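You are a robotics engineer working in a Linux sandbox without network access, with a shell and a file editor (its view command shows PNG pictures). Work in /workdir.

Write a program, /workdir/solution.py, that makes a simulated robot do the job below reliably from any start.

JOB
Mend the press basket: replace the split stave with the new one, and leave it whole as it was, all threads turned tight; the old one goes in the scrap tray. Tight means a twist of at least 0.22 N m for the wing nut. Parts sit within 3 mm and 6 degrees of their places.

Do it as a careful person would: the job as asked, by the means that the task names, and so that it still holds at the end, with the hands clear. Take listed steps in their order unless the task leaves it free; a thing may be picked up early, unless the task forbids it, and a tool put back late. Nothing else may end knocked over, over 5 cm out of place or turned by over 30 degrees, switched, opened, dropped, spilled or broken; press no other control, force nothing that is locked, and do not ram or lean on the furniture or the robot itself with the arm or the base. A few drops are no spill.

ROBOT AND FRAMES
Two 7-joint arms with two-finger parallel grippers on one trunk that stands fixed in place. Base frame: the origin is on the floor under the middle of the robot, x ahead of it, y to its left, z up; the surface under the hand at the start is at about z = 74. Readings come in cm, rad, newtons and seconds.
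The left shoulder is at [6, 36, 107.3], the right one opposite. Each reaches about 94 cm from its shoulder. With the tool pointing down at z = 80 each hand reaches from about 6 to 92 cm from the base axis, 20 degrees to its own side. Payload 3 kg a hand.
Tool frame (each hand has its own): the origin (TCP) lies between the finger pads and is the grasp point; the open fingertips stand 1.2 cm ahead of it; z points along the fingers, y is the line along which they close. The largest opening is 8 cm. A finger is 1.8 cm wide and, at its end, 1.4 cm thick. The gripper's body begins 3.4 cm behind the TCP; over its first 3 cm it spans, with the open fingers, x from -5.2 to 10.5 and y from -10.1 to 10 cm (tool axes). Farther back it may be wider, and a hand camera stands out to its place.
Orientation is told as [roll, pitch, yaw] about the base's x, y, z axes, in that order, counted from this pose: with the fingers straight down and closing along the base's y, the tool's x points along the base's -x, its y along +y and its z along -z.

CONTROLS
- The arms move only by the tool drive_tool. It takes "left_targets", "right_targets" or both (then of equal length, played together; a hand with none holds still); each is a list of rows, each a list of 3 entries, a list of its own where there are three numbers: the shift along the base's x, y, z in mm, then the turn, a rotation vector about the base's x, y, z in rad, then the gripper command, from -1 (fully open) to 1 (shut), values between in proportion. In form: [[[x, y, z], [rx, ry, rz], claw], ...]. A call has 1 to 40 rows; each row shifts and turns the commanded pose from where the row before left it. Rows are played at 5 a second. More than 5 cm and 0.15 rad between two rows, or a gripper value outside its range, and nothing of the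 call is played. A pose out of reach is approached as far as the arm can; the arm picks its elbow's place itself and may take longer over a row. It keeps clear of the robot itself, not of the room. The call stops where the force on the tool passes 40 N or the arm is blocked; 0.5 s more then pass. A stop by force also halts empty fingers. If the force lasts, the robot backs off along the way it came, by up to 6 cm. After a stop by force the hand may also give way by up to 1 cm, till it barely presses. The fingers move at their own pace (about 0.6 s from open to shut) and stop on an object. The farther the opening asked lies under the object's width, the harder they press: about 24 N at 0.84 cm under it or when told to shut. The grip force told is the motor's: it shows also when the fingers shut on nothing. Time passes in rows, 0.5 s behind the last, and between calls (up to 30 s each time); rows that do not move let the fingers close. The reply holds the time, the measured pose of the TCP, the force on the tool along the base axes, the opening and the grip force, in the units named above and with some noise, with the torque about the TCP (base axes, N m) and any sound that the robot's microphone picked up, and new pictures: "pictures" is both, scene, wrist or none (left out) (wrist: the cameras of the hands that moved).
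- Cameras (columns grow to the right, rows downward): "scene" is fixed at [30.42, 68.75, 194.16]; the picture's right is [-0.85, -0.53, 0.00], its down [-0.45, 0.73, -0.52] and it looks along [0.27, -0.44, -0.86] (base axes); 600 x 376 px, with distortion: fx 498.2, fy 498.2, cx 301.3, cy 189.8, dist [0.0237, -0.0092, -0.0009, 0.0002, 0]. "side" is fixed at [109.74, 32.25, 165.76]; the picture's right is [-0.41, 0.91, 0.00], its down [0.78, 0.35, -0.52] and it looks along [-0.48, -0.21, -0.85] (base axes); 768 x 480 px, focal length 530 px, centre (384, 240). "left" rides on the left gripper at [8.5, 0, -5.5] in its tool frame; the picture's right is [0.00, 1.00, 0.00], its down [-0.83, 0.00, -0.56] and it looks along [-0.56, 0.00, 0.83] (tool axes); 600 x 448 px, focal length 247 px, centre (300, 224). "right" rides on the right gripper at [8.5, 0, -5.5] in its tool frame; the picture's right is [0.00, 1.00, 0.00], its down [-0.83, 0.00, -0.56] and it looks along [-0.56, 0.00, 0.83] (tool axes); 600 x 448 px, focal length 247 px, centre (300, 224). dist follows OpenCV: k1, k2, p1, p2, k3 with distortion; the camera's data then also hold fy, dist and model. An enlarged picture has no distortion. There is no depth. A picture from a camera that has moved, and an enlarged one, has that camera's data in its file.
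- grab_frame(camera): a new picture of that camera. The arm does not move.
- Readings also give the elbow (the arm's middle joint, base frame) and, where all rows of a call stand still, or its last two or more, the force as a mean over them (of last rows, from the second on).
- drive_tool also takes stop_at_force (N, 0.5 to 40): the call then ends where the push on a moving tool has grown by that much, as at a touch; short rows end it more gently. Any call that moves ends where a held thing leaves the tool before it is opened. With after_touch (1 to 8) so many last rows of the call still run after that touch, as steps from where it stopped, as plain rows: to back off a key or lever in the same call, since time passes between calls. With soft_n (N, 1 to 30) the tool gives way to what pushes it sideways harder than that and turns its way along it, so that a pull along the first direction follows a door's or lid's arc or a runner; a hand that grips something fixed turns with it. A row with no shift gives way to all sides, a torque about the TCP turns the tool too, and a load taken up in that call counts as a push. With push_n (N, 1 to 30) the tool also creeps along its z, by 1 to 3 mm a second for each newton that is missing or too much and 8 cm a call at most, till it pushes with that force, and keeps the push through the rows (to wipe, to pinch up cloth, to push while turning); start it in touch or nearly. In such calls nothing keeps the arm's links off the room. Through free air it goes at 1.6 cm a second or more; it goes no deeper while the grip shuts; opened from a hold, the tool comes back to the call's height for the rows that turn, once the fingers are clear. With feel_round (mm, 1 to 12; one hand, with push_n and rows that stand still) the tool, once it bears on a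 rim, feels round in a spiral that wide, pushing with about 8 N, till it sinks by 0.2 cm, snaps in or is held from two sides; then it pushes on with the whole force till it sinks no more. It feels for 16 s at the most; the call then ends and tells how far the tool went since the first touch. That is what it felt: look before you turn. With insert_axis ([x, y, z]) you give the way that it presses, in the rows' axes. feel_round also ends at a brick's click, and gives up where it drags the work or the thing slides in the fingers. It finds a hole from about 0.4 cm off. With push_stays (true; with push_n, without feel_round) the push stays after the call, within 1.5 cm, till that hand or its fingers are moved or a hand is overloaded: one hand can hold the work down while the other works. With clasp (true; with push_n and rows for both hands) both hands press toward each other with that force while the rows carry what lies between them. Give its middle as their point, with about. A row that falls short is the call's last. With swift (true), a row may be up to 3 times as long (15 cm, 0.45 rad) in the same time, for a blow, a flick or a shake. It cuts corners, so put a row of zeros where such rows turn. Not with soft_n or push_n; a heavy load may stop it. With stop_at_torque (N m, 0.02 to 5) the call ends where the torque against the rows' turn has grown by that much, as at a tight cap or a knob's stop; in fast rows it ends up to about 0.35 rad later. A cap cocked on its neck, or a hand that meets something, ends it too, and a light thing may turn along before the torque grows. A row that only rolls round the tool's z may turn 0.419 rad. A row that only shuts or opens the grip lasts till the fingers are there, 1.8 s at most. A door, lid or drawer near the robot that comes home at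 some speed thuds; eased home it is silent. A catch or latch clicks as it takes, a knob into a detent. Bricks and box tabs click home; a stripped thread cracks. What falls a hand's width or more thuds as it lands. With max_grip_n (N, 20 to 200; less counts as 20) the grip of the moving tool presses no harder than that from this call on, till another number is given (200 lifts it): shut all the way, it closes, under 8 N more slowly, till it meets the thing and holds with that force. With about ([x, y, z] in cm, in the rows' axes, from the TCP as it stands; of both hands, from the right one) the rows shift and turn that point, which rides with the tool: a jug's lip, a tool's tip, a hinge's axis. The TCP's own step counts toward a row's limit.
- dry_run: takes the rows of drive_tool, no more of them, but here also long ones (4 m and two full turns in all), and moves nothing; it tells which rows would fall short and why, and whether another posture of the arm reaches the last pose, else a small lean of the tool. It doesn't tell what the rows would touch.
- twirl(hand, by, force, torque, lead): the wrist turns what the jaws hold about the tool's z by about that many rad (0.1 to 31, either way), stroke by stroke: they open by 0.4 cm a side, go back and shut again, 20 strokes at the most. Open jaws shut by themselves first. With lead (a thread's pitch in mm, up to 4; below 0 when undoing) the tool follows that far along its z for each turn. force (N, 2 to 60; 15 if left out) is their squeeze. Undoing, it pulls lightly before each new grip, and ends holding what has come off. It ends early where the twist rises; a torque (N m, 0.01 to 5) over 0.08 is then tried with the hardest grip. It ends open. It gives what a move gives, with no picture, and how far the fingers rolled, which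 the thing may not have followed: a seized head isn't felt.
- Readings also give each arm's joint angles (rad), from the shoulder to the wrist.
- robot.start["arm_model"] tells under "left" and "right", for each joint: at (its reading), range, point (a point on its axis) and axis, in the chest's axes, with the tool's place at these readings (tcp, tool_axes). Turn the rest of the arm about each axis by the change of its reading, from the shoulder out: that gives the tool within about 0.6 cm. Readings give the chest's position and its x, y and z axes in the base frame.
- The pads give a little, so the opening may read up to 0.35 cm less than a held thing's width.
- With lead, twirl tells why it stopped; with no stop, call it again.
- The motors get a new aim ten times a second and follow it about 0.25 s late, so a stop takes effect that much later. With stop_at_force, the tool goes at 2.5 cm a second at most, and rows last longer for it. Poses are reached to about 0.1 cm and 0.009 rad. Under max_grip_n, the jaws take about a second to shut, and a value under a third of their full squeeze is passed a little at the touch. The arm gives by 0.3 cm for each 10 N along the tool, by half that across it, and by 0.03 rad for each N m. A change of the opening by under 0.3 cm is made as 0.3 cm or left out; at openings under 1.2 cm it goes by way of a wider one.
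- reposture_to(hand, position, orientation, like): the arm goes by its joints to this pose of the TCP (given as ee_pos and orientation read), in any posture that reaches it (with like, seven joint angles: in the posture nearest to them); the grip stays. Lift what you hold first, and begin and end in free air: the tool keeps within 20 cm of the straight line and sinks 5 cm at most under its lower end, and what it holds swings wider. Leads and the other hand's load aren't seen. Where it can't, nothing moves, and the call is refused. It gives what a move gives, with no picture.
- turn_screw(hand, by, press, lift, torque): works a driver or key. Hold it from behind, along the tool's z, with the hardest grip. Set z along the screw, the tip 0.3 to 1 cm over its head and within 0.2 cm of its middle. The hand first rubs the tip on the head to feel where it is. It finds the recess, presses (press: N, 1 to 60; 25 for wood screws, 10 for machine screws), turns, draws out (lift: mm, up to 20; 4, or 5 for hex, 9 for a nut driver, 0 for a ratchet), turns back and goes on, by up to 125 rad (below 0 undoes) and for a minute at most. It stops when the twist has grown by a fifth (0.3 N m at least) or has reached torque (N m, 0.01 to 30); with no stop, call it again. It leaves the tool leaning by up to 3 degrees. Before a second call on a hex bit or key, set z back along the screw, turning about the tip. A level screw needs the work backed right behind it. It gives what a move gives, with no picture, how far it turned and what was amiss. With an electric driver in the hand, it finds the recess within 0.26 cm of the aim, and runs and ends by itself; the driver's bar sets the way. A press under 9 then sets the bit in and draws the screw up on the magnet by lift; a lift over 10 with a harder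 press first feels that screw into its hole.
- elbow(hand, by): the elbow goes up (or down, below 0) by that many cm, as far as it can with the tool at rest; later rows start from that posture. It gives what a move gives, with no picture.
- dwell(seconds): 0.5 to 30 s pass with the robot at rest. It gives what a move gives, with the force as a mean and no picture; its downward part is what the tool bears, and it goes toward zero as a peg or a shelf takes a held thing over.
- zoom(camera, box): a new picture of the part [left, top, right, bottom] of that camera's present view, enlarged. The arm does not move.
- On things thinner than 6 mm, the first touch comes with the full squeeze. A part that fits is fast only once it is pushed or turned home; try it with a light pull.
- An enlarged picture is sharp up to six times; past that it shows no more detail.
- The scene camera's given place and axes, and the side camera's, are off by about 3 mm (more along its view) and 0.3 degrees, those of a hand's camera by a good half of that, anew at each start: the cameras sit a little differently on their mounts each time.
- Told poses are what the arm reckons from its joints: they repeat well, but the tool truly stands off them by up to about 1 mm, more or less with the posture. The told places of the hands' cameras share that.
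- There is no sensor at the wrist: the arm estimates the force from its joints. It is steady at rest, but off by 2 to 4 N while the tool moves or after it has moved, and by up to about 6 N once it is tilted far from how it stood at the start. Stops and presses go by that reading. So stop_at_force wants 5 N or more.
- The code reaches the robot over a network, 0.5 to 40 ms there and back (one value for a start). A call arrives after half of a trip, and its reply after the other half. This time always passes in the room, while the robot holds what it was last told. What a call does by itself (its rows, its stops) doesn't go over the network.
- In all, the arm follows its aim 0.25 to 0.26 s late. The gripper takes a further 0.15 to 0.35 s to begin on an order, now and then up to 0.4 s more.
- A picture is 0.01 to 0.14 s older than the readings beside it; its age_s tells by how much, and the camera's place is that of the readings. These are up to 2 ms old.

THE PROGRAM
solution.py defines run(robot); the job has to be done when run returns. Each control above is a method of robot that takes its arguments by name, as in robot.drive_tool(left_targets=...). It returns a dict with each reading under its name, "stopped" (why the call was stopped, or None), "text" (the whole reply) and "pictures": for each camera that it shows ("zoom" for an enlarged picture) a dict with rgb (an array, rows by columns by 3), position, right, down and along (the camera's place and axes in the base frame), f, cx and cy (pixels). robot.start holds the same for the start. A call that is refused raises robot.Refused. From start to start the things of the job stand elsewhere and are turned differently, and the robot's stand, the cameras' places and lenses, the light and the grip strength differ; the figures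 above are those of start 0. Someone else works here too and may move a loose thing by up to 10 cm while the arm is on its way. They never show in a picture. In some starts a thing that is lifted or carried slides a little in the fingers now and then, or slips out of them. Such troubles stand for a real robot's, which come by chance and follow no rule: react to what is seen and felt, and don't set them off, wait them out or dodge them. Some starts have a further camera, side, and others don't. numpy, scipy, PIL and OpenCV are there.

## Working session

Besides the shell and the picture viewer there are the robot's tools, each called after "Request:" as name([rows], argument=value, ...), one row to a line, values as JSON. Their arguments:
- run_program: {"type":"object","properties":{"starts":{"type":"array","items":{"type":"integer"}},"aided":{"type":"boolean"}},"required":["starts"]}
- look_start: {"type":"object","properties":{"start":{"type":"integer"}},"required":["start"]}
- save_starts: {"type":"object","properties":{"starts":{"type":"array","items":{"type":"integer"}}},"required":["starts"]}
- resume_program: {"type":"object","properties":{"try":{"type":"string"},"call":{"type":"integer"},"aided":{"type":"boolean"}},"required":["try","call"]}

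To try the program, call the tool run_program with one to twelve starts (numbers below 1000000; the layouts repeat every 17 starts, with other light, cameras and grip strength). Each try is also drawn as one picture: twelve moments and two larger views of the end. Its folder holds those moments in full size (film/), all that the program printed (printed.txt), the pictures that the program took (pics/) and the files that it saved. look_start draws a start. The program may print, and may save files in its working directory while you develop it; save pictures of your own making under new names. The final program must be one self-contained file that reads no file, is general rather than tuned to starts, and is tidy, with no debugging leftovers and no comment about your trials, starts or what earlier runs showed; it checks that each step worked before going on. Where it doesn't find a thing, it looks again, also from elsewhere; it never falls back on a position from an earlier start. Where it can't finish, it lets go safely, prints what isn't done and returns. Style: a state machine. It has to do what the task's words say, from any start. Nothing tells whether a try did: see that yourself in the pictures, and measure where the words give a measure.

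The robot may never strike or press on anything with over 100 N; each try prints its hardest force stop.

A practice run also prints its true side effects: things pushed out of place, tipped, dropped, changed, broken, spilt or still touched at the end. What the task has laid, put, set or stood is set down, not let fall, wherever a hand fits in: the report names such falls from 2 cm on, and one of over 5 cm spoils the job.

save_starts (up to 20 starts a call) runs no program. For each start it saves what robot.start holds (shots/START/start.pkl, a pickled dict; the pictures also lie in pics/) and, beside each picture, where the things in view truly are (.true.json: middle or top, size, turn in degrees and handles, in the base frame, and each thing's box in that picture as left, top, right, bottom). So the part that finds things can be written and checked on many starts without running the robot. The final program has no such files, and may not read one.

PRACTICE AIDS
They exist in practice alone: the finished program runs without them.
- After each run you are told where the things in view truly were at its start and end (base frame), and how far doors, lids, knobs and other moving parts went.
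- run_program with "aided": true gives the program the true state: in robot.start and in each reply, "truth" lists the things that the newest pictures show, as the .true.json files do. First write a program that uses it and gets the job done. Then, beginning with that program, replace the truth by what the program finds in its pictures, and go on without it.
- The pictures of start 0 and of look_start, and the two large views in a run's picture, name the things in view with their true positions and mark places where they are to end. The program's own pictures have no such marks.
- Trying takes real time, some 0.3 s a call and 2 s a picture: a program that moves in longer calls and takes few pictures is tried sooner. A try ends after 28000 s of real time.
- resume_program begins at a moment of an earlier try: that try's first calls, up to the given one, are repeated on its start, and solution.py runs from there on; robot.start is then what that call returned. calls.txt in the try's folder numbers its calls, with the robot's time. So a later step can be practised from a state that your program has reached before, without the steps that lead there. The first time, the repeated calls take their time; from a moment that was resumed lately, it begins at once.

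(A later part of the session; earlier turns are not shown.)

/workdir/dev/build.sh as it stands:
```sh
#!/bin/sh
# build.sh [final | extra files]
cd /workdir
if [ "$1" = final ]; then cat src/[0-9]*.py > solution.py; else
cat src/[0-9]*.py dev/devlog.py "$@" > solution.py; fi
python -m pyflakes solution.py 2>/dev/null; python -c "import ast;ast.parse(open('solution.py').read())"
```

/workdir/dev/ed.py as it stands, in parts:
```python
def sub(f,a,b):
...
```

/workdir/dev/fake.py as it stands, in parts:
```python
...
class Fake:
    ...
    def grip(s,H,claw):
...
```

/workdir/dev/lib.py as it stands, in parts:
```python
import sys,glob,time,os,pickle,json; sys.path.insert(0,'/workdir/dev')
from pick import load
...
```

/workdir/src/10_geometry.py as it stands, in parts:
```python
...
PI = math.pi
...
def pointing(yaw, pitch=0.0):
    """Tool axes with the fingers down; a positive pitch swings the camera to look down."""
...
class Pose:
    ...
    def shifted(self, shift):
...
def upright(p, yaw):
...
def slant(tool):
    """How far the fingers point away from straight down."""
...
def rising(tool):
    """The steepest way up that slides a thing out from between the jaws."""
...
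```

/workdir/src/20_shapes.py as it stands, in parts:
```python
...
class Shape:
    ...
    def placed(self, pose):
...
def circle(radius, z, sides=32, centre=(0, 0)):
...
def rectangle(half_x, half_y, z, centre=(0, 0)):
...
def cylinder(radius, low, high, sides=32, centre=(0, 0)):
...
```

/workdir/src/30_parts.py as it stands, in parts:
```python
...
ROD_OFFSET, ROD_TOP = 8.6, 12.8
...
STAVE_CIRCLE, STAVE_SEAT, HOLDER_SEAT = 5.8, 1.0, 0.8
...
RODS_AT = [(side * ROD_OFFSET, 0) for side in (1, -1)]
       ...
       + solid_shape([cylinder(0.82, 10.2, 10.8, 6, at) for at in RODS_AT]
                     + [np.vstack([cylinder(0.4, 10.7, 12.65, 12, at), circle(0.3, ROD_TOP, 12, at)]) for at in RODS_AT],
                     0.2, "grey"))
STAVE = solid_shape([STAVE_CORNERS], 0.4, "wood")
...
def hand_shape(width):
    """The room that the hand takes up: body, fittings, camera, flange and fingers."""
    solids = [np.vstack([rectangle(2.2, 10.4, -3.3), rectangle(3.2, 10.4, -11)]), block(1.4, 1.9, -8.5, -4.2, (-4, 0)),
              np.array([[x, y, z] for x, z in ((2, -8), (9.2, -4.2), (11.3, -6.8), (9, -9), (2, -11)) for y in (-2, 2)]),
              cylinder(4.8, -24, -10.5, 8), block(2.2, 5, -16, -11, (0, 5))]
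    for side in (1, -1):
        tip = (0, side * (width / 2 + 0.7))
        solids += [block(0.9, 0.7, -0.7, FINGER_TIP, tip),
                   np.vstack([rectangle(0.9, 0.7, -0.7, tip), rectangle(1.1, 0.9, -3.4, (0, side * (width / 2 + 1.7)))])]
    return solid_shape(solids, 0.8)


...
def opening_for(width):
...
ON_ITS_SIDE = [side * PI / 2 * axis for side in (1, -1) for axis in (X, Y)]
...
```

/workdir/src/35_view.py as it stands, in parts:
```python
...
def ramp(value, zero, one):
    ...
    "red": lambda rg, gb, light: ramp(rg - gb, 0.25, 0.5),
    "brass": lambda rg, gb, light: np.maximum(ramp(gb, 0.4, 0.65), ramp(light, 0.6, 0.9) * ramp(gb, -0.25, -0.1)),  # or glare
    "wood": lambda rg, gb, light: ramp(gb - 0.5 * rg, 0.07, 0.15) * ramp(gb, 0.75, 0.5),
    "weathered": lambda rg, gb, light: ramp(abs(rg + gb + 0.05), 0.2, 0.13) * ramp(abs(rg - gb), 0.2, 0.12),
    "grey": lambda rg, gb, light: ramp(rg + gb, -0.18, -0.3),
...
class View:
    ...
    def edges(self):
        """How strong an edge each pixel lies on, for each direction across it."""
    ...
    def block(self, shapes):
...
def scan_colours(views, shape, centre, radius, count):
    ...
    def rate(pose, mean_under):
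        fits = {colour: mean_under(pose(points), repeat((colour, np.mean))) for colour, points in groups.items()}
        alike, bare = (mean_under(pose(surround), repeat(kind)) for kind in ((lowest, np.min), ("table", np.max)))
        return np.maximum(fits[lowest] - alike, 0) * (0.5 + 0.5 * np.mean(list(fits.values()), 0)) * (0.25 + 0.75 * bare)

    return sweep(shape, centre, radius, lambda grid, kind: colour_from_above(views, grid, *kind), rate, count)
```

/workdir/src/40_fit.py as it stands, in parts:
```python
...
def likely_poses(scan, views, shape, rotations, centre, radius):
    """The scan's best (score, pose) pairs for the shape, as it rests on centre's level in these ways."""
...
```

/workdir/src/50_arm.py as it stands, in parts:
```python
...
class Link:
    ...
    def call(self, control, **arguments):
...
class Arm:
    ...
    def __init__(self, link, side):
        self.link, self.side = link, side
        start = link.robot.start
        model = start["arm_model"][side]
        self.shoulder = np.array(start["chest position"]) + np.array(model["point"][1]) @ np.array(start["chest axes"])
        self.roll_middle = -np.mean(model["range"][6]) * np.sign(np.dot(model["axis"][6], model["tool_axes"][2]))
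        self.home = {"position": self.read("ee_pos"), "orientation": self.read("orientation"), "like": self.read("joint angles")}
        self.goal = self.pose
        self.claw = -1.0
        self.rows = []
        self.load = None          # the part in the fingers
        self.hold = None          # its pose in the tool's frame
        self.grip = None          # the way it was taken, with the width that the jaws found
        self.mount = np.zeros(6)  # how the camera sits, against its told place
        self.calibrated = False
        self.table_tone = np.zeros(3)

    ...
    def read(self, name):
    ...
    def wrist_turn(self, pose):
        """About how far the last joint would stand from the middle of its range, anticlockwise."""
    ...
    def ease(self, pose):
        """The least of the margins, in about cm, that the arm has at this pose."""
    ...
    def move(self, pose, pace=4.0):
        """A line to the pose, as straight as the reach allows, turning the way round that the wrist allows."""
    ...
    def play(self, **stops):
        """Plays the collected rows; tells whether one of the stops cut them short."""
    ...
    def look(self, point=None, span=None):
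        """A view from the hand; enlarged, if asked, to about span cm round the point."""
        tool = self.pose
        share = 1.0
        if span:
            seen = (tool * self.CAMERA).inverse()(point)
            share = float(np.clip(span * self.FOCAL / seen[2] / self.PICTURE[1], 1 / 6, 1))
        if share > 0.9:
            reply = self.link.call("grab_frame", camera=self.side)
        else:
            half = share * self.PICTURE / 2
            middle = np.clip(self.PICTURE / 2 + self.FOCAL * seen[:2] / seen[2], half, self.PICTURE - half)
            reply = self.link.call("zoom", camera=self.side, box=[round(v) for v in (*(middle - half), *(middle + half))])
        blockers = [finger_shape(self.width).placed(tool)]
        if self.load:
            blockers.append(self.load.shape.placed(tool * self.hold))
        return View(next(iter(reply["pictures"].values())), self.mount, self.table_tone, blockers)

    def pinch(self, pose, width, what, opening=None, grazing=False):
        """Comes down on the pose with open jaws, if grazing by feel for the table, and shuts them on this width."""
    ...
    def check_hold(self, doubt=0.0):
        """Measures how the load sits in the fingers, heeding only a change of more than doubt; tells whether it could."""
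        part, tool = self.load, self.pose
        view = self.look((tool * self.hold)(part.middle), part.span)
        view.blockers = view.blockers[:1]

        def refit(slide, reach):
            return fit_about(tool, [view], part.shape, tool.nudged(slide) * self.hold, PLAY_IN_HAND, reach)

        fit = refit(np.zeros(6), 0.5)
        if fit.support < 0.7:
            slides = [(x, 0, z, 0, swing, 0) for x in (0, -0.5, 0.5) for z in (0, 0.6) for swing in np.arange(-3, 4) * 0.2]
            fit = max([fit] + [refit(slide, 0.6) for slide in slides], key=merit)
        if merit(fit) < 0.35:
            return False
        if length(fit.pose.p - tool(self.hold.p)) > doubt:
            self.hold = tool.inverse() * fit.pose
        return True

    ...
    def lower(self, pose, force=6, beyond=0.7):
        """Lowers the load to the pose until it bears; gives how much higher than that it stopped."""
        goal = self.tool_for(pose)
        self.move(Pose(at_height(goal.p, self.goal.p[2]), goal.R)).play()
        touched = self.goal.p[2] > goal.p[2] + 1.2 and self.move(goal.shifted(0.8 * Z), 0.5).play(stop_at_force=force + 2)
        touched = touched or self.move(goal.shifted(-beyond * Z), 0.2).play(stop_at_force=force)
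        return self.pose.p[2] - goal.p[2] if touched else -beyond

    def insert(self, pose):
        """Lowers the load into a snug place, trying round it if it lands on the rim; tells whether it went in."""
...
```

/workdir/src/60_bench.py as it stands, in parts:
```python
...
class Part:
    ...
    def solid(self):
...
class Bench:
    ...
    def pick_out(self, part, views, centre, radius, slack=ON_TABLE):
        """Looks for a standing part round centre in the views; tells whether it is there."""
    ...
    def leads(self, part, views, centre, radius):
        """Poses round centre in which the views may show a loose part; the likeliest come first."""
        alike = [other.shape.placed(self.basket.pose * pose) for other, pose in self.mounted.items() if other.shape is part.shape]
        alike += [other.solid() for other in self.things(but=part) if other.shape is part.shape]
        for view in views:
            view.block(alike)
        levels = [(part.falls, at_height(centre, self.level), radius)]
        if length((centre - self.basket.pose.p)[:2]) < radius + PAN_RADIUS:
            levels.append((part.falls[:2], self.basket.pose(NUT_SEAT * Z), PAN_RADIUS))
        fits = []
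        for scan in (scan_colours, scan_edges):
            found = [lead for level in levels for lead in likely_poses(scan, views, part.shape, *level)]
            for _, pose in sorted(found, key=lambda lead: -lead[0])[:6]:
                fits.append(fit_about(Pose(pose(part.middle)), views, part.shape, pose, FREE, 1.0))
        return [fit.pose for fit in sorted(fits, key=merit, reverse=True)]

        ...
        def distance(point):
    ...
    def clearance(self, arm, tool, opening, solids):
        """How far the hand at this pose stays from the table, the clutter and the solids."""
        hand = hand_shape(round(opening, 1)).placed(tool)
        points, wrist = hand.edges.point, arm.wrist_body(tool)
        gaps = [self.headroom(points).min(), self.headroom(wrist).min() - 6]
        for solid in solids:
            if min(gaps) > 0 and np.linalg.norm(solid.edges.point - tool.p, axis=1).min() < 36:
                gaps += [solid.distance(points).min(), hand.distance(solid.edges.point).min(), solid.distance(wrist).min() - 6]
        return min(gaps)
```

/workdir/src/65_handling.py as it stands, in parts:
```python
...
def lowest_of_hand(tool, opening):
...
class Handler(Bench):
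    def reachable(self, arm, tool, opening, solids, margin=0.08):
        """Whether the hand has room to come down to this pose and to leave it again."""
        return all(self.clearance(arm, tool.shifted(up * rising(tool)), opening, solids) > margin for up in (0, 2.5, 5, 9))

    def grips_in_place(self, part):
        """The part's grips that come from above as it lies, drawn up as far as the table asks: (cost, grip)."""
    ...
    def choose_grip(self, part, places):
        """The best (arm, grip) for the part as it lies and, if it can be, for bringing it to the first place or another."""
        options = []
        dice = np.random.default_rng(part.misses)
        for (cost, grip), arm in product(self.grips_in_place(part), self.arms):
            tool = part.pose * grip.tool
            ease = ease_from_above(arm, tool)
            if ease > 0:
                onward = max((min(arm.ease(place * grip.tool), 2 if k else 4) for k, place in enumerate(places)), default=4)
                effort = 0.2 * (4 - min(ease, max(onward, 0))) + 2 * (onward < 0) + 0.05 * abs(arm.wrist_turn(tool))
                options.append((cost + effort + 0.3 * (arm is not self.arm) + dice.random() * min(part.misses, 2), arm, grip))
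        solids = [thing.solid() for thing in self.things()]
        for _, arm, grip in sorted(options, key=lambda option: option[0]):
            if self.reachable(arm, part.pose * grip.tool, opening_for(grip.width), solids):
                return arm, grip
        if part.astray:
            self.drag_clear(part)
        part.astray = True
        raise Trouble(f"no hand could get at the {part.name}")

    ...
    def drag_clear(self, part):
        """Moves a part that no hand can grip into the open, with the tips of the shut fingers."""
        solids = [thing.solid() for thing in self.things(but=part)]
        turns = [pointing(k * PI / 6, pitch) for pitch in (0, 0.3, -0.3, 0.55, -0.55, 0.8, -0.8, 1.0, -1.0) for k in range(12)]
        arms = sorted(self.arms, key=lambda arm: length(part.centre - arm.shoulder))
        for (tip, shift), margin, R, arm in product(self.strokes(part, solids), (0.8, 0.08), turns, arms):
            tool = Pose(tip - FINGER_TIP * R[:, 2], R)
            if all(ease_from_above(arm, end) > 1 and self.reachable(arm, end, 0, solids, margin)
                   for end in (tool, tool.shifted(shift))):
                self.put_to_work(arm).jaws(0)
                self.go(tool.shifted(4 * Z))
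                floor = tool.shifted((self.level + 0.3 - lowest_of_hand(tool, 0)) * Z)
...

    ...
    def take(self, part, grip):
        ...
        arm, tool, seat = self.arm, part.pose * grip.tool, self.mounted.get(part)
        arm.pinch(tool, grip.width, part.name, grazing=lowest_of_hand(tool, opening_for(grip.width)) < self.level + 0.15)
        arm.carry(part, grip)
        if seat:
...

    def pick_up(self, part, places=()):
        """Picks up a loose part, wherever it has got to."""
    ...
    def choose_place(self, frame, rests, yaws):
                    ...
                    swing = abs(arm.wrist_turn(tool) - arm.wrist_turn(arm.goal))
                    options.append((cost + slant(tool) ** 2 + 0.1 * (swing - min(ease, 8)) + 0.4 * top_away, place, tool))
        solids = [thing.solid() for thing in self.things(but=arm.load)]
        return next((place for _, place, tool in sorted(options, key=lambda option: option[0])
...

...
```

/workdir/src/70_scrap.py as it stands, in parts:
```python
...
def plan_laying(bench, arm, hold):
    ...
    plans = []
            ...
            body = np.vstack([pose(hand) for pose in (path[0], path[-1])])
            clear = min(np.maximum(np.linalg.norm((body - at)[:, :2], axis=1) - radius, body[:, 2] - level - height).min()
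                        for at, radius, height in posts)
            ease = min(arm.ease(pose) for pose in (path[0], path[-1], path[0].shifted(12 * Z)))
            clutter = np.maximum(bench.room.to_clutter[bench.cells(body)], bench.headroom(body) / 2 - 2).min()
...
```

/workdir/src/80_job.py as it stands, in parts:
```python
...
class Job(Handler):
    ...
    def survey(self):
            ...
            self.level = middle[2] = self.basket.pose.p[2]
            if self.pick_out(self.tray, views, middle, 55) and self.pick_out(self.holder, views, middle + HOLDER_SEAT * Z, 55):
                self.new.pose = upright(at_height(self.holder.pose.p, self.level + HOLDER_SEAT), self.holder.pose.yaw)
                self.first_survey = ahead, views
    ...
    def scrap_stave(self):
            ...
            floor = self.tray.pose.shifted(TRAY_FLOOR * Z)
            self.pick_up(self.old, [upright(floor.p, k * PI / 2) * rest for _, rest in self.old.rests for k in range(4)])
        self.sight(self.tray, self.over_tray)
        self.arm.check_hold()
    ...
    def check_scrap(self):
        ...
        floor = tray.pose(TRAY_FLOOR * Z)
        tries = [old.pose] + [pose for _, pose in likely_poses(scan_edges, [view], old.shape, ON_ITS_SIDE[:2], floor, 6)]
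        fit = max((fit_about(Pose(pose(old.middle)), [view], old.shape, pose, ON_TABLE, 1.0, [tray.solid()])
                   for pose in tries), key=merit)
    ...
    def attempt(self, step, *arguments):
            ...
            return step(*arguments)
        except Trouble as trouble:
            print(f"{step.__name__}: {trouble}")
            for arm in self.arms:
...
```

```bash
cd /workdir && cat > /tmp/w.py <<'E'
import sys; sys.path.insert(0,'/workdir/dev')
from ed import *
sub('30_parts.py','''                     + [np.vstack([cylinder(0.4, 10.7, 12.65, 12, at), circle(0.3, ROD_TOP, 12, at)]) for at in RODS_AT],
                     0.2, "grey"))''','''                     + [np.vstack([cylinder(0.4, 10.7, 12.65, 12, at), circle(0.3, ROD_TOP, 12, at)])
                        for at in RODS_AT], 0.2, "grey"))''')
sub('30_parts.py','''    solids = [np.vstack([rectangle(2.2, 10.4, -3.3), rectangle(3.2, 10.4, -11)]), block(1.4, 1.9, -8.5, -4.2, (-4, 0)),
              np.array([[x, y, z] for x, z in ((2, -8), (9.2, -4.2), (11.3, -6.8), (9, -9), (2, -11)) for y in (-2, 2)]),
''','''    camera = [(2, -8), (9.2, -4.2), (11.3, -6.8), (9, -9), (2, -11)]
    solids = [np.vstack([rectangle(2.2, 10.4, -3.3), rectangle(3.2, 10.4, -11)]), block(1.4, 1.9, -8.5, -4.2, (-4, 0)),
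              np.array([[x, y, z] for x, z in camera for y in (-2, 2)]),
''')
sub('30_parts.py','''        tip = (0, side * (width / 2 + 0.7))
''','''        tip, root = (0, side * (width / 2 + 0.7)), (0, side * (width / 2 + 1.7))
''')
sub('30_parts.py','rectangle(1.1, 0.9, -3.4, (0, side * (width / 2 + 1.7)))])]','rectangle(1.1, 0.9, -3.4, root)])]')
sub('35_view.py','''    "brass": lambda rg, gb, light: np.maximum(ramp(gb, 0.4, 0.65), ramp(light, 0.6, 0.9) * ramp(gb, -0.25, -0.1)),  # or glare
''','''    "brass": lambda rg, gb, light: np.maximum(ramp(gb, 0.4, 0.65),
                                              ramp(light, 0.6, 0.9) * ramp(gb, -0.25, -0.1)),  # yellow, or glaring
''')
sub('35_view.py','''        return np.maximum(fits[lowest] - alike, 0) * (0.5 + 0.5 * np.mean(list(fits.values()), 0)) * (0.25 + 0.75 * bare)
''','''        overall = np.mean(list(fits.values()), 0)
        return np.maximum(fits[lowest] - alike, 0) * (0.5 + 0.5 * overall) * (0.25 + 0.75 * bare)
''')
sub('50_arm.py','''        self.home = {"position": self.read("ee_pos"), "orientation": self.read("orientation"), "like": self.read("joint angles")}
''','''        self.home = {"position": self.read("ee_pos"), "orientation": self.read("orientation"),
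                     "like": self.read("joint angles")}
''')
sub('50_arm.py','''            reply = self.link.call("zoom", camera=self.side, box=[round(v) for v in (*(middle - half), *(middle + half))])
''','''            box = [round(edge) for edge in (*(middle - half), *(middle + half))]
            reply = self.link.call("zoom", camera=self.side, box=box)
''')
sub('50_arm.py','''"""Measures how the load sits in the fingers, heeding only a change of more than doubt; tells whether it could."""''',
'''"""Measures how the load sits in the fingers, heeding only a change over doubt; tells whether it could."""''')
sub('50_arm.py','''            slides = [(x, 0, z, 0, swing, 0) for x in (0, -0.5, 0.5) for z in (0, 0.6) for swing in np.arange(-3, 4) * 0.2]
''','''            slides = [(x, 0, z, 0, swing, 0)
                      for x, z, swing in product((0, -0.5, 0.5), (0, 0.6), np.arange(-3, 4) * 0.2)]
''')
sub('50_arm.py','''        touched = self.goal.p[2] > goal.p[2] + 1.2 and self.move(goal.shifted(0.8 * Z), 0.5).play(stop_at_force=force + 2)
''','''        far_above = self.goal.p[2] > goal.p[2] + 1.2
        touched = far_above and self.move(goal.shifted(0.8 * Z), 0.5).play(stop_at_force=force + 2)
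''')
sub('60_bench.py','''        alike = [other.shape.placed(self.basket.pose * pose) for other, pose in self.mounted.items() if other.shape is part.shape]
''','''        alike = [other.shape.placed(self.basket.pose * pose)
                 for other, pose in self.mounted.items() if other.shape is part.shape]
''')
sub('60_bench.py','''                gaps += [solid.distance(points).min(), hand.distance(solid.edges.point).min(), solid.distance(wrist).min() - 6]
''','''                gaps += [solid.distance(points).min(), hand.distance(solid.edges.point).min(),
                         solid.distance(wrist).min() - 6]
''')
sub('65_handling.py','''        return all(self.clearance(arm, tool.shifted(up * rising(tool)), opening, solids) > margin for up in (0, 2.5, 5, 9))
''','''        return all(self.clearance(arm, tool.shifted(up * rising(tool)), opening, solids) > margin
                   for up in (0, 2.5, 5, 9))
''')
sub('65_handling.py','''"""The best (arm, grip) for the part as it lies and, if it can be, for bringing it to the first place or another."""''',
'''"""The best (arm, grip) for the part as it lies and for bringing it to the first place, or else to another."""''')
sub('65_handling.py','''                onward = max((min(arm.ease(place * grip.tool), 2 if k else 4) for k, place in enumerate(places)), default=4)
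                effort = 0.2 * (4 - min(ease, max(onward, 0))) + 2 * (onward < 0) + 0.05 * abs(arm.wrist_turn(tool))
                options.append((cost + effort + 0.3 * (arm is not self.arm) + dice.random() * min(part.misses, 2), arm, grip))
''','''                eases = [min(arm.ease(place * grip.tool), 2 if k else 4) for k, place in enumerate(places)]
                onward = max(eases, default=4)
                effort = 0.2 * (4 - min(ease, max(onward, 0))) + 2 * (onward < 0) + 0.05 * abs(arm.wrist_turn(tool))
                variety = dice.random() * min(part.misses, 2)
                options.append((cost + effort + 0.3 * (arm is not self.arm) + variety, arm, grip))
''')
sub('65_handling.py','''        turns = [pointing(k * PI / 6, pitch) for pitch in (0, 0.3, -0.3, 0.55, -0.55, 0.8, -0.8, 1.0, -1.0) for k in range(12)]
''','''        pitches = (0, 0.3, -0.3, 0.55, -0.55, 0.8, -0.8, 1.0, -1.0)
        turns = [pointing(k * PI / 6, pitch) for pitch in pitches for k in range(12)]
''')
sub('65_handling.py','''        arm.pinch(tool, grip.width, part.name, grazing=lowest_of_hand(tool, opening_for(grip.width)) < self.level + 0.15)
''','''        grazing = lowest_of_hand(tool, opening_for(grip.width)) < self.level + 0.15
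        arm.pinch(tool, grip.width, part.name, grazing=grazing)
''')
sub('65_handling.py','''                    options.append((cost + slant(tool) ** 2 + 0.1 * (swing - min(ease, 8)) + 0.4 * top_away, place, tool))
''','''                    effort = slant(tool) ** 2 + 0.1 * (swing - min(ease, 8)) + 0.4 * top_away
                    options.append((cost + effort, place, tool))
''')
sub('70_scrap.py','''            clear = min(np.maximum(np.linalg.norm((body - at)[:, :2], axis=1) - radius, body[:, 2] - level - height).min()
                        for at, radius, height in posts)
''','''            over = body[:, 2] - level
            clear = min(np.maximum(np.linalg.norm((body - at)[:, :2], axis=1) - radius, over - height).min()
                        for at, radius, height in posts)
''')
sub('80_job.py','''            if self.pick_out(self.tray, views, middle, 55) and self.pick_out(self.holder, views, middle + HOLDER_SEAT * Z, 55):
''','''            if (self.pick_out(self.tray, views, middle, 55)
                    and self.pick_out(self.holder, views, middle + HOLDER_SEAT * Z, 55)):
''')
sub('80_job.py','''            self.pick_up(self.old, [upright(floor.p, k * PI / 2) * rest for _, rest in self.old.rests for k in range(4)])
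''','''            places = [upright(floor.p, k * PI / 2) * rest for _, rest in self.old.rests for k in range(4)]
            self.pick_up(self.old, places)
''')
sub('80_job.py','''        tries = [old.pose] + [pose for _, pose in likely_poses(scan_edges, [view], old.shape, ON_ITS_SIDE[:2], floor, 6)]
''','''        leads = likely_poses(scan_edges, [view], old.shape, ON_ITS_SIDE[:2], floor, 6)
        tries = [old.pose] + [pose for _, pose in leads]
''')
sub('80_job.py','except Trouble as trouble:\n            print','except (Trouble, ValueError) as trouble:  # A fit that has nothing to go on raises the latter.\n            print')
E
python /tmp/w.py && dev/build.sh final && awk 'length>120{print FILENAME": "FNR": "length}' src/*.py; cat src/40_fit.py; cat dev/devlog.py; cat dev/inject.py
```

```text
# --------------------------------------------------------------------------------------
# Fitting a shape's edges to pictures
# --------------------------------------------------------------------------------------
Fit = namedtuple("Fit", "pose support count mount")
Trace = namedtuple("Trace", "point normal target strength")
UPRIGHT = (1.0, 1.0, 0.0, 0.0, 0.0, 0.3)
FREE = (1.0, 1.0, 1.0, 0.3, 0.3, 0.3)


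def visible_edges(view, eye, shape, pose, blockers):
    """Edge points of the shape that the view shows, with their normals in the picture."""
    edges = shape.edges
    local_eye = pose.inverse()(eye.p)
    sight = local_eye - edges.point
    sight /= np.linalg.norm(sight, axis=1)[:, None]
    a, b = (sight * edges.face_a).sum(1), (sight * edges.face_b).sum(1)
    outline = a * b < 0
    index = np.flatnonzero(outline | (edges.sharp & (np.minimum(a, b) > 0.12)))
    world = pose(edges.point[index])
    index = index[view.shows(world, eye, margin=3)]
    index = index[~shape.hides(edges.point[index], local_eye)]
    for blocker in blockers:
        index = index[~blocker.hides(pose(edges.point[index]), eye.p)]
    point = edges.point[index]
    pixel = view.project(pose(point), eye)
    tangent = view.project(pose(point + 0.05 * edges.along[index]), eye) - pixel
    tangent /= np.linalg.norm(tangent, axis=1)[:, None] + 1e-9
    normal = tangent[:, ::-1] * [1, -1]
    outward = view.project(pose(point + 0.05 * (edges.face_a + edges.face_b)[index]), eye) - pixel
    normal *= np.where((normal * outward).sum(1) < 0, -1, 1)[:, None]
    return point, pixel, normal, outline[index], edges.colour[index]


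def trace_edges(view, eye, shape, pose, blockers, reach):
    """For each visible edge point, the picture's best few edges within reach (px) across it."""
    point, pixel, normal, outline, colours = visible_edges(view, eye, shape, pose, blockers)
    if len(point) < 3:
        return None
    steps = np.arange(-reach - 4, reach + 5)
    line = pixel[:, None] + steps[None, :, None] * normal[:, None]
    tangent = normal[:, None, ::-1] * [1, -1]
    profile = np.mean([sample(view.image, line + s * tangent) for s in (-2, 0, 2)], 0)
    slope = np.linalg.norm(profile[:, 2:] - profile[:, :-2], axis=2) / (profile[:, 1:-1].mean(2) + 40)
    before, here, after = slope[:, 2:-4], slope[:, 3:-3], slope[:, 4:-2]
    strength = np.where((here >= before) & (here > after), edge_strength(here), 0)
    member = np.zeros(line.shape[:2])
    for colour in np.unique(colours):
        member[colours == colour] = sample(view.colour(colour), line[colours == colour])
    inner, outer = member[:, 1:-7], member[:, 7:-1]
    strength *= 0.1 + 0.9 * np.where(outline[:, None], inner, np.maximum(inner, outer))
    offset = steps[4:-4] + np.clip(0.5 * (before - after) / np.minimum(before - 2 * here + after, -1e-6), -0.5, 0.5)
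    best = np.argsort(-strength, axis=1)[:, :4]
    target = (pixel * normal).sum(1)[:, None] + np.take_along_axis(offset, best, 1)
    return Trace(point, normal, target, np.take_along_axis(strength, best, 1))


def linearise(view, eye, pose, trace, width):
    """Misses (px), their weights, and how they change with the pose and the camera's mount."""
    seen = eye.inverse()(pose(trace.point))
    miss = trace.target - (view.project(pose(trace.point), eye) * trace.normal).sum(1)[:, None]
    weight = trace.strength * np.exp(-0.5 * (miss / width) ** 2)
    total = weight.sum(1)
    gradient = np.column_stack([trace.normal, -(trace.normal * seen[:, :2]).sum(1) / seen[:, 2]])
    gradient *= view.focal / seen[:, 2:]
    local = gradient @ eye.R.T @ pose.R
    jacobian = np.hstack([local, np.cross(trace.point, local), -gradient, -np.cross(seen, gradient)])
    return (weight * miss).sum(1) / (total + 1e-9), total / (total + 0.15), jacobian, weight.max(1)


def fit_shape(views, shape, pose, slack=UPRIGHT, reach=0.5, blockers=(), mount_slack=(0,) * 6):
    """Moves the pose until the shape's edges lie on the pictures' edges.

    slack tells how far (cm, rad) the pose may move along and about its own axes, mount_slack the
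    same for the camera on the hand; reach (cm) is how far off the edges may be at first.
    """
    slack = np.array(list(slack) + list(mount_slack), float)
    moved = np.zeros(12)
    matches = np.zeros(0)
    for share in (1.0, 0.4, 0.15):
        traces = []
        for view in views:
            eye = view.eye.nudged(moved[6:])
            pixels = int(np.clip(share * reach * view.focal / length(pose.p - eye.p), 3, 60))
            trace = trace_edges(view, eye, shape, pose, list(blockers) + view.blockers, pixels)
            if trace:
                traces.append((view, trace, pixels))
        if not traces:
            return Fit(pose, 0.0, 0, np.zeros(6))
        for narrowing in (0.6, 0.6, 0.45, 0.33, 0.25, 0.2):
            matrix, vector = np.eye(12), -moved / np.where(slack > 0, slack, 1)
            matches = []
            for view, trace, pixels in traces:
                width = max(0.9, narrowing * pixels)
                miss, weight, jacobian, match = linearise(view, view.eye.nudged(moved[6:]), pose, trace, width)
                jacobian = jacobian * slack
                weight = weight * 0.3 / width ** 2
                matrix += jacobian.T @ (jacobian * weight[:, None])
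                vector += jacobian.T @ (weight * miss)
                matches.append(match)
            step = np.linalg.solve(matrix, vector) * slack
            pose = pose.nudged(step[:6])
            moved += step
    matches = np.concatenate(matches)
    return Fit(pose, float(np.minimum(matches / 0.5, 1).mean()), len(matches), moved[6:])


def fit_about(frame, views, shape, pose, slack, reach, blockers=()):
    """Like fit_shape, with the slack along and about the axes of another frame."""
    offset = frame.inverse() * pose
    fit = fit_shape(views, shape.placed(offset), frame, slack, reach, blockers)
    return fit._replace(pose=fit.pose * offset)


def merit(fit):
    return fit.support * min(1, fit.count / 20)


def best_fit(views, shape, poses, slack=UPRIGHT, reach=0.5, blockers=()):
    """Fits from each of the poses, and refines the one that the pictures bear out best."""
    best = max((fit_shape(views, shape, pose, slack, reach, blockers) for pose in poses), key=merit)
    return fit_shape(views, shape, best.pose, slack, reach / 2, blockers)


def turned_copies(pose, count=5):
    return [pose * upright((0, 0, 0), k * PI / count) for k in range(count)]


def fit_standing(views, shape, centre, radius, slack):
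    """The best fit of an upright shape anywhere round centre."""
    fits = [Fit(Pose(), 0.0, 0, None)]
    for score, place in scan_colours(views, shape, centre, radius, 3):
        if score > 0.08:
            rough = fit_shape(views, shape, place, slack, 1.0).pose
            fits.append(best_fit(views, shape, turned_copies(rough), slack, 1.0))
    return max(fits, key=merit)


def scan_edges(views, shape, centre, radius, count):
    """The places where the pictures have most edges along the shape's."""
    def layer(grid, kind):
        view, direction = kind
        size = 1 + round(length(grid[1, 0] - grid[0, 0]) * view.focal / length(centre - view.eye.p))
        values, shown = view.spread(cv2.dilate(view.edges[direction] * view.changed, np.ones((size, size))), grid)
        return values * shown

    def rate(pose, mean_under):
        points, kinds = [], []
        for view in views:
            point, _, normal, _, _ = visible_edges(view, view.eye, shape, pose, ())
            directions = np.rint(np.arctan2(normal[:, 1], normal[:, 0]) * DIRECTIONS / PI).astype(int) % DIRECTIONS
            points += list(point)
            kinds += zip(repeat(view), directions.tolist())
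        every = 1 + len(points) // 200
        return mean_under(pose(np.reshape(points, (-1, 3)))[::every], kinds[::every])

    return sweep(shape, centre, radius, layer, rate, count)


def likely_poses(scan, views, shape, rotations, centre, radius):
    """The scan's best (score, pose) pairs for the shape, as it rests on centre's level in these ways."""
    rests = [shape.resting(rotation) for rotation in rotations]
    return [(score, place * rest) for rest in rests
            for score, place in scan(views, shape.placed(rest), centre, radius, 2) if score > 0.06]


def fit_any_way(views, shape, poses, blockers):
    """The best fit of a shape that may lie in any way, starting from these poses."""
    middle = shape.edges.point.mean(0)

    def refit(pose, reach):
        return fit_about(Pose(pose(middle)), views, shape, pose, FREE, reach, blockers)

    best = max((refit(pose, 1.0) for pose in poses), key=merit)
    best = max((refit(pose, 0.8) for pose in turned_copies(best.pose, 10)), key=merit)
    return refit(best.pose, 0.4)




# ---- development logging (not part of the final program)
import pickle, time, sys, traceback, os
LOG=open(os.environ.get('FAKE_LOG','log.txt'),'w'); SAVE='FAKE_LOG' not in os.environ
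def log(*a): print(*a,file=LOG,flush=True)
_call=Link.call
def _r(v,n=2): return np.round(np.asarray(v,float),n).tolist()
def _truth(link): return [(t['name'],t.get('centre',t.get('top')),t['yaw'],t.get('tilt')) for t in (getattr(link,'truth',None) or []) if t['name']!='stave' or t.get('tilt')]
def _logged(self,control,**k):
    Link.last=self
    r=_call(self,control,**k); self.n=getattr(self,'n',0)+1
    if 'truth' in r: self.truth=r['truth']
    if 'left_ee_pos' in r:
        hs=[h for h in('left','right') if h+'_targets' in k or k.get('hand')==h] or ['left']
        for h in hs:
            g=lambda n:r[h+'_'+n]
            extra=[l[:200] for l in r['text'].split('\n') if l and not l.startswith(('left_','right_','chest','time_s','stopped in')) and 'joints allow' not in l]
            log('#%d'%self.n,h[0],'t',r['time_s'],g('ee_pos'),g('orientation'),'F',g('force'),'T',g('torque')[2],'w',g('grip_width'),'q',_r(np.array(g('joint angles'))[[0,1,2,6]],1),{a:b for a,b in k.items() if 'targets' not in a} or '',(r['stopped'] or '')[:130],extra or '')
    elif r.get('pictures'): self.pic=dict(next(iter(r['pictures'].values())))
    return r
Link.call=_logged
_look=Arm.look
def _looked(self,*a,**k):
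    v=_look(self,*a,**k); p=self.link.pic; who=sys._getframe(1).f_code.co_name
    p.update(tag=who,tcp=self.pose.p,R=self.pose.R,width=self.width,hand=self.side,truth=getattr(self.link,'truth',None),mount=self.mount,tone=self.table_tone,
             load=self.load and self.load.name,hold=self.load and (self.hold.p,self.hold.R))
    if SAVE:
        p['jpg']=cv2.imencode('.png',p.pop('rgb'),[cv2.IMWRITE_PNG_COMPRESSION,1])[1]
        pickle.dump(p,open('pic_%03d_%s.pkl'%(self.link.n,who),'wb'))
    log('#%d'%self.link.n,'look',who,'f',round(v.focal),_truth(self.link))
    return v
Arm.look=_looked
def _show(x):
    if isinstance(x,Fit): return '%s sup %.2f n %d %s'%(_show(x.pose),x.support,x.count,_r(x.mount,4) if x.mount is not None and x.mount.any() else '')
    if isinstance(x,Pose): return '%s yaw %.1f tilt %.1f'%(_r(x.p),math.degrees(x.yaw),math.degrees(x.tilt))
    if isinstance(x,Arm): return x.side
    if isinstance(x,Grip): return 'grip(%s w%.1f usual %s)'%(_show(x.tool),x.width,x.usual)
    if isinstance(x,(list,tuple)): return '['+'; '.join(map(_show,x[:6]))+']'
    if isinstance(x,(np.ndarray,float,np.floating)): return str(_r(x))
    return str(x)
_depth=[0]
def _wrapfit(name):
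    f=globals()[name]
    def g(*a,**k):
        t0=time.process_time(); _depth[0]+=1
        try: r=f(*a,**k)
        finally: _depth[0]-=1
        if not _depth[0]: log('     ',name,sys._getframe(1).f_code.co_name,_show(r),'%.1fs'%(time.process_time()-t0))
        return r
    globals()[name]=g
for _n in('fit_shape','best_fit','fit_standing','fit_about','fit_any_way','likely_poses'): _wrapfit(_n)
def _wrapstate(cls,name,show=False):
    f=getattr(cls,name)
    def g(self,*a,**k):
        t0=time.process_time()
        if not show: log('==',name,*[x.name for x in a if isinstance(x,Part)])
        try: r=f(self,*a,**k)
        except Trouble as e:
            log('!!',name,e)
            raise
        if show: log('      ->',name,_show(r),(_r(self.hold.p),_r(turn_vector(self.hold.R@TOOL_DOWN),3)) if name=='check_hold' else '','%.1fs'%(time.process_time()-t0))
        return r
    g.__name__=name; setattr(cls,name,g)
for _n in 'survey unscrew park_nut lift_hoop park_hoop find_split_stave pull_stave scrap_stave check_scrap set_new_stave straighten_staves seat_hoop check_hoop perch_nut tighten check_nut recover give_up calibrate search_standing search_loose inspect pick_up park'.split():
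    if hasattr(Job,_n): _wrapstate(Job,_n)
for _c,_n in((Arm,'lower'),(Arm,'check_hold'),(Job,'nip_up'),(Bench,'free_spot'),(Bench,'measure_stave'),(Job,'nut_comes_off'),(Job,'choose_grip'),(Job,'choose_place'),(Job,'still_there'),(Bench,'feel_level')):
    if hasattr(_c,_n): _wrapstate(_c,_n,True)
_run=run
def run(robot):
    try: _run(robot)
    except Exception: log(traceback.format_exc()); raise
    log('END')


# ---- development only: lets go of parts on purpose in mid-carry, to practise the recovery
_LAY={0:(70,13),1:(44,3),2:(65,11),3:(68,12),4:(79,18),5:(72,3),6:(74,-4),7:(62,10),8:(71,18),9:(66,5),10:(70,1),11:(60,6),12:(49,14),13:(59,-1),14:(70,7),15:(55,8),16:(71,5)}
_PLAN={0:'old new^ b1',1:'o0 old b0',2:'o1 old new^',3:'ho^ old b0',4:'o0 new b0',5:'old new b1',6:'o1 old^ new',7:'old hb b0^',8:'o0 ho old',9:'o0 new^ b1',
       10:'o1 old b1',11:'ho new b1',12:'o0 old new',13:'o0 ho new',14:'o1 old b0',15:'o0 old b1',16:'old new b1'}
_attempt=Job.attempt
def _att(self,step,*a):
    Link.job=self; self.doing=step.__name__; return _attempt(self,step,*a)
Job.attempt=_att
_plain=Link.call
def _inject(self,control,**k):
    j=Link.job; arm=j.arm; key=arm and arm.side+'_targets'
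    if control=='drive_tool' and arm and arm.load and list(k)==[key]:
        if not hasattr(j,'plan'):
            lay=min(_LAY,key=lambda l:length(j.basket.pose.p[:2]-_LAY[l])); j.plan=_PLAN[lay].split(); j.rng=np.random.default_rng(int(j.basket.pose.p[0]*1e4)); log('PLAN',lay,j.plan)
        tag={'park_nut':'o%d'%j.rod,'perch_nut':'b%d'%j.rod,'park_hoop':'ho','seat_hoop':'hb','scrap_stave':'old','set_new_stave':'new'}.get(j.doing,'?')
        rows=k[key]; way=np.cumsum([length(r[0][:2])/10 for r in rows]); i=None
        far=[n for n,p in enumerate(arm.pose.p+np.cumsum([r[0] for r in rows],0)/10) if length((p-j.basket.pose.p)[:2])>12.5 and way[n]<way[-1]-1]
        if tag in j.plan and way[-1]>8 and far: i=min(int(j.rng.choice(far[:10]))+1,len(rows)-1)
        elif tag+'^' in j.plan: tag+='^'; i=int(j.rng.integers(0,2))
        elif tag+'v' in j.plan and sys._getframe(2).f_code.co_name=='lower' and length((arm.pose.p-j.basket.pose.p)[:2])<10: tag+='v'; i=0
        if i is not None:
            j.plan.remove(tag); claw=1-(arm.width+1.5)/4
            new=rows[:i]+[[a,b,claw] for a,b,c in rows[i:i+2]]+[[[0,0,0],[0,0,0],claw]]*3+[[[0,0,20],[0,0,0],claw]]*2+[[[0,0,0],[0,0,0],1.0]]
            log('INJECT',tag,i,len(rows))
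            r=dict(_plain(self,control,**{key:new[-40:]})); r['stopped']='stopped: the held thing left the tool'; return r
    return _plain(self,control,**k)
Link.call=_inject
```

```bash
cd /workdir && cat dev/fk.sh && dev/build.sh && (printf '0 1\n4 2\n7 3 slip=nut0:1:x\n11 4 slip=old:1:y\n12 5 slip=new:1:hug\n15 6 move=hoop,nut1\n' | N=6 timeout 560 dev/fk.sh)
```

```text
#!/bin/sh
# lines of "layout seed opts" on stdin
xargs -P2 -L1 sh -c 'python /workdir/dev/fake.py "$@" 2>&1 | cut -c1-200 | uniq | tail -${N:-8}' _
CONTACT fingers on hoop 20
RESULT 4 2 {} OK sim 555 real 31
CONTACT fingers on hoop 21
RESULT 0 1 {} OK sim 580 real 33
CONTACT fingers on hoop 19
scrap_stave: the split stave slipped out of the fingers
RESULT 11 4 {'slip': 'old:1:y'} OK sim 576 real 48
CONTACT fingers on hoop 20
park_nut: the wing nut slipped out of the fingers
park_nut: no hand could get at the wing nut
CONTACT fingers on table 267
RESULT 7 3 {'slip': 'nut0:1:x'} OK sim 624 real 51
CONTACT fingers on hoop 19
RESULT 15 6 {'move': 'hoop,nut1'} OK sim 610 real 49
set_new_stave: the new stave slipped out of the fingers
BUMP hand on stave 317 [42.96, 23.87, 77.17] 0.3
CONTACT fingers on pan 318
set_new_stave: no hand could get at the new stave
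CONTACT fingers on table 355
RESULT 12 5 {'slip': 'new:1:hug'} OK sim 672 real 69
```

```bash
cd /workdir && cp -r src old/src_v6 && dev/build.sh
```

```text
(no output)
```

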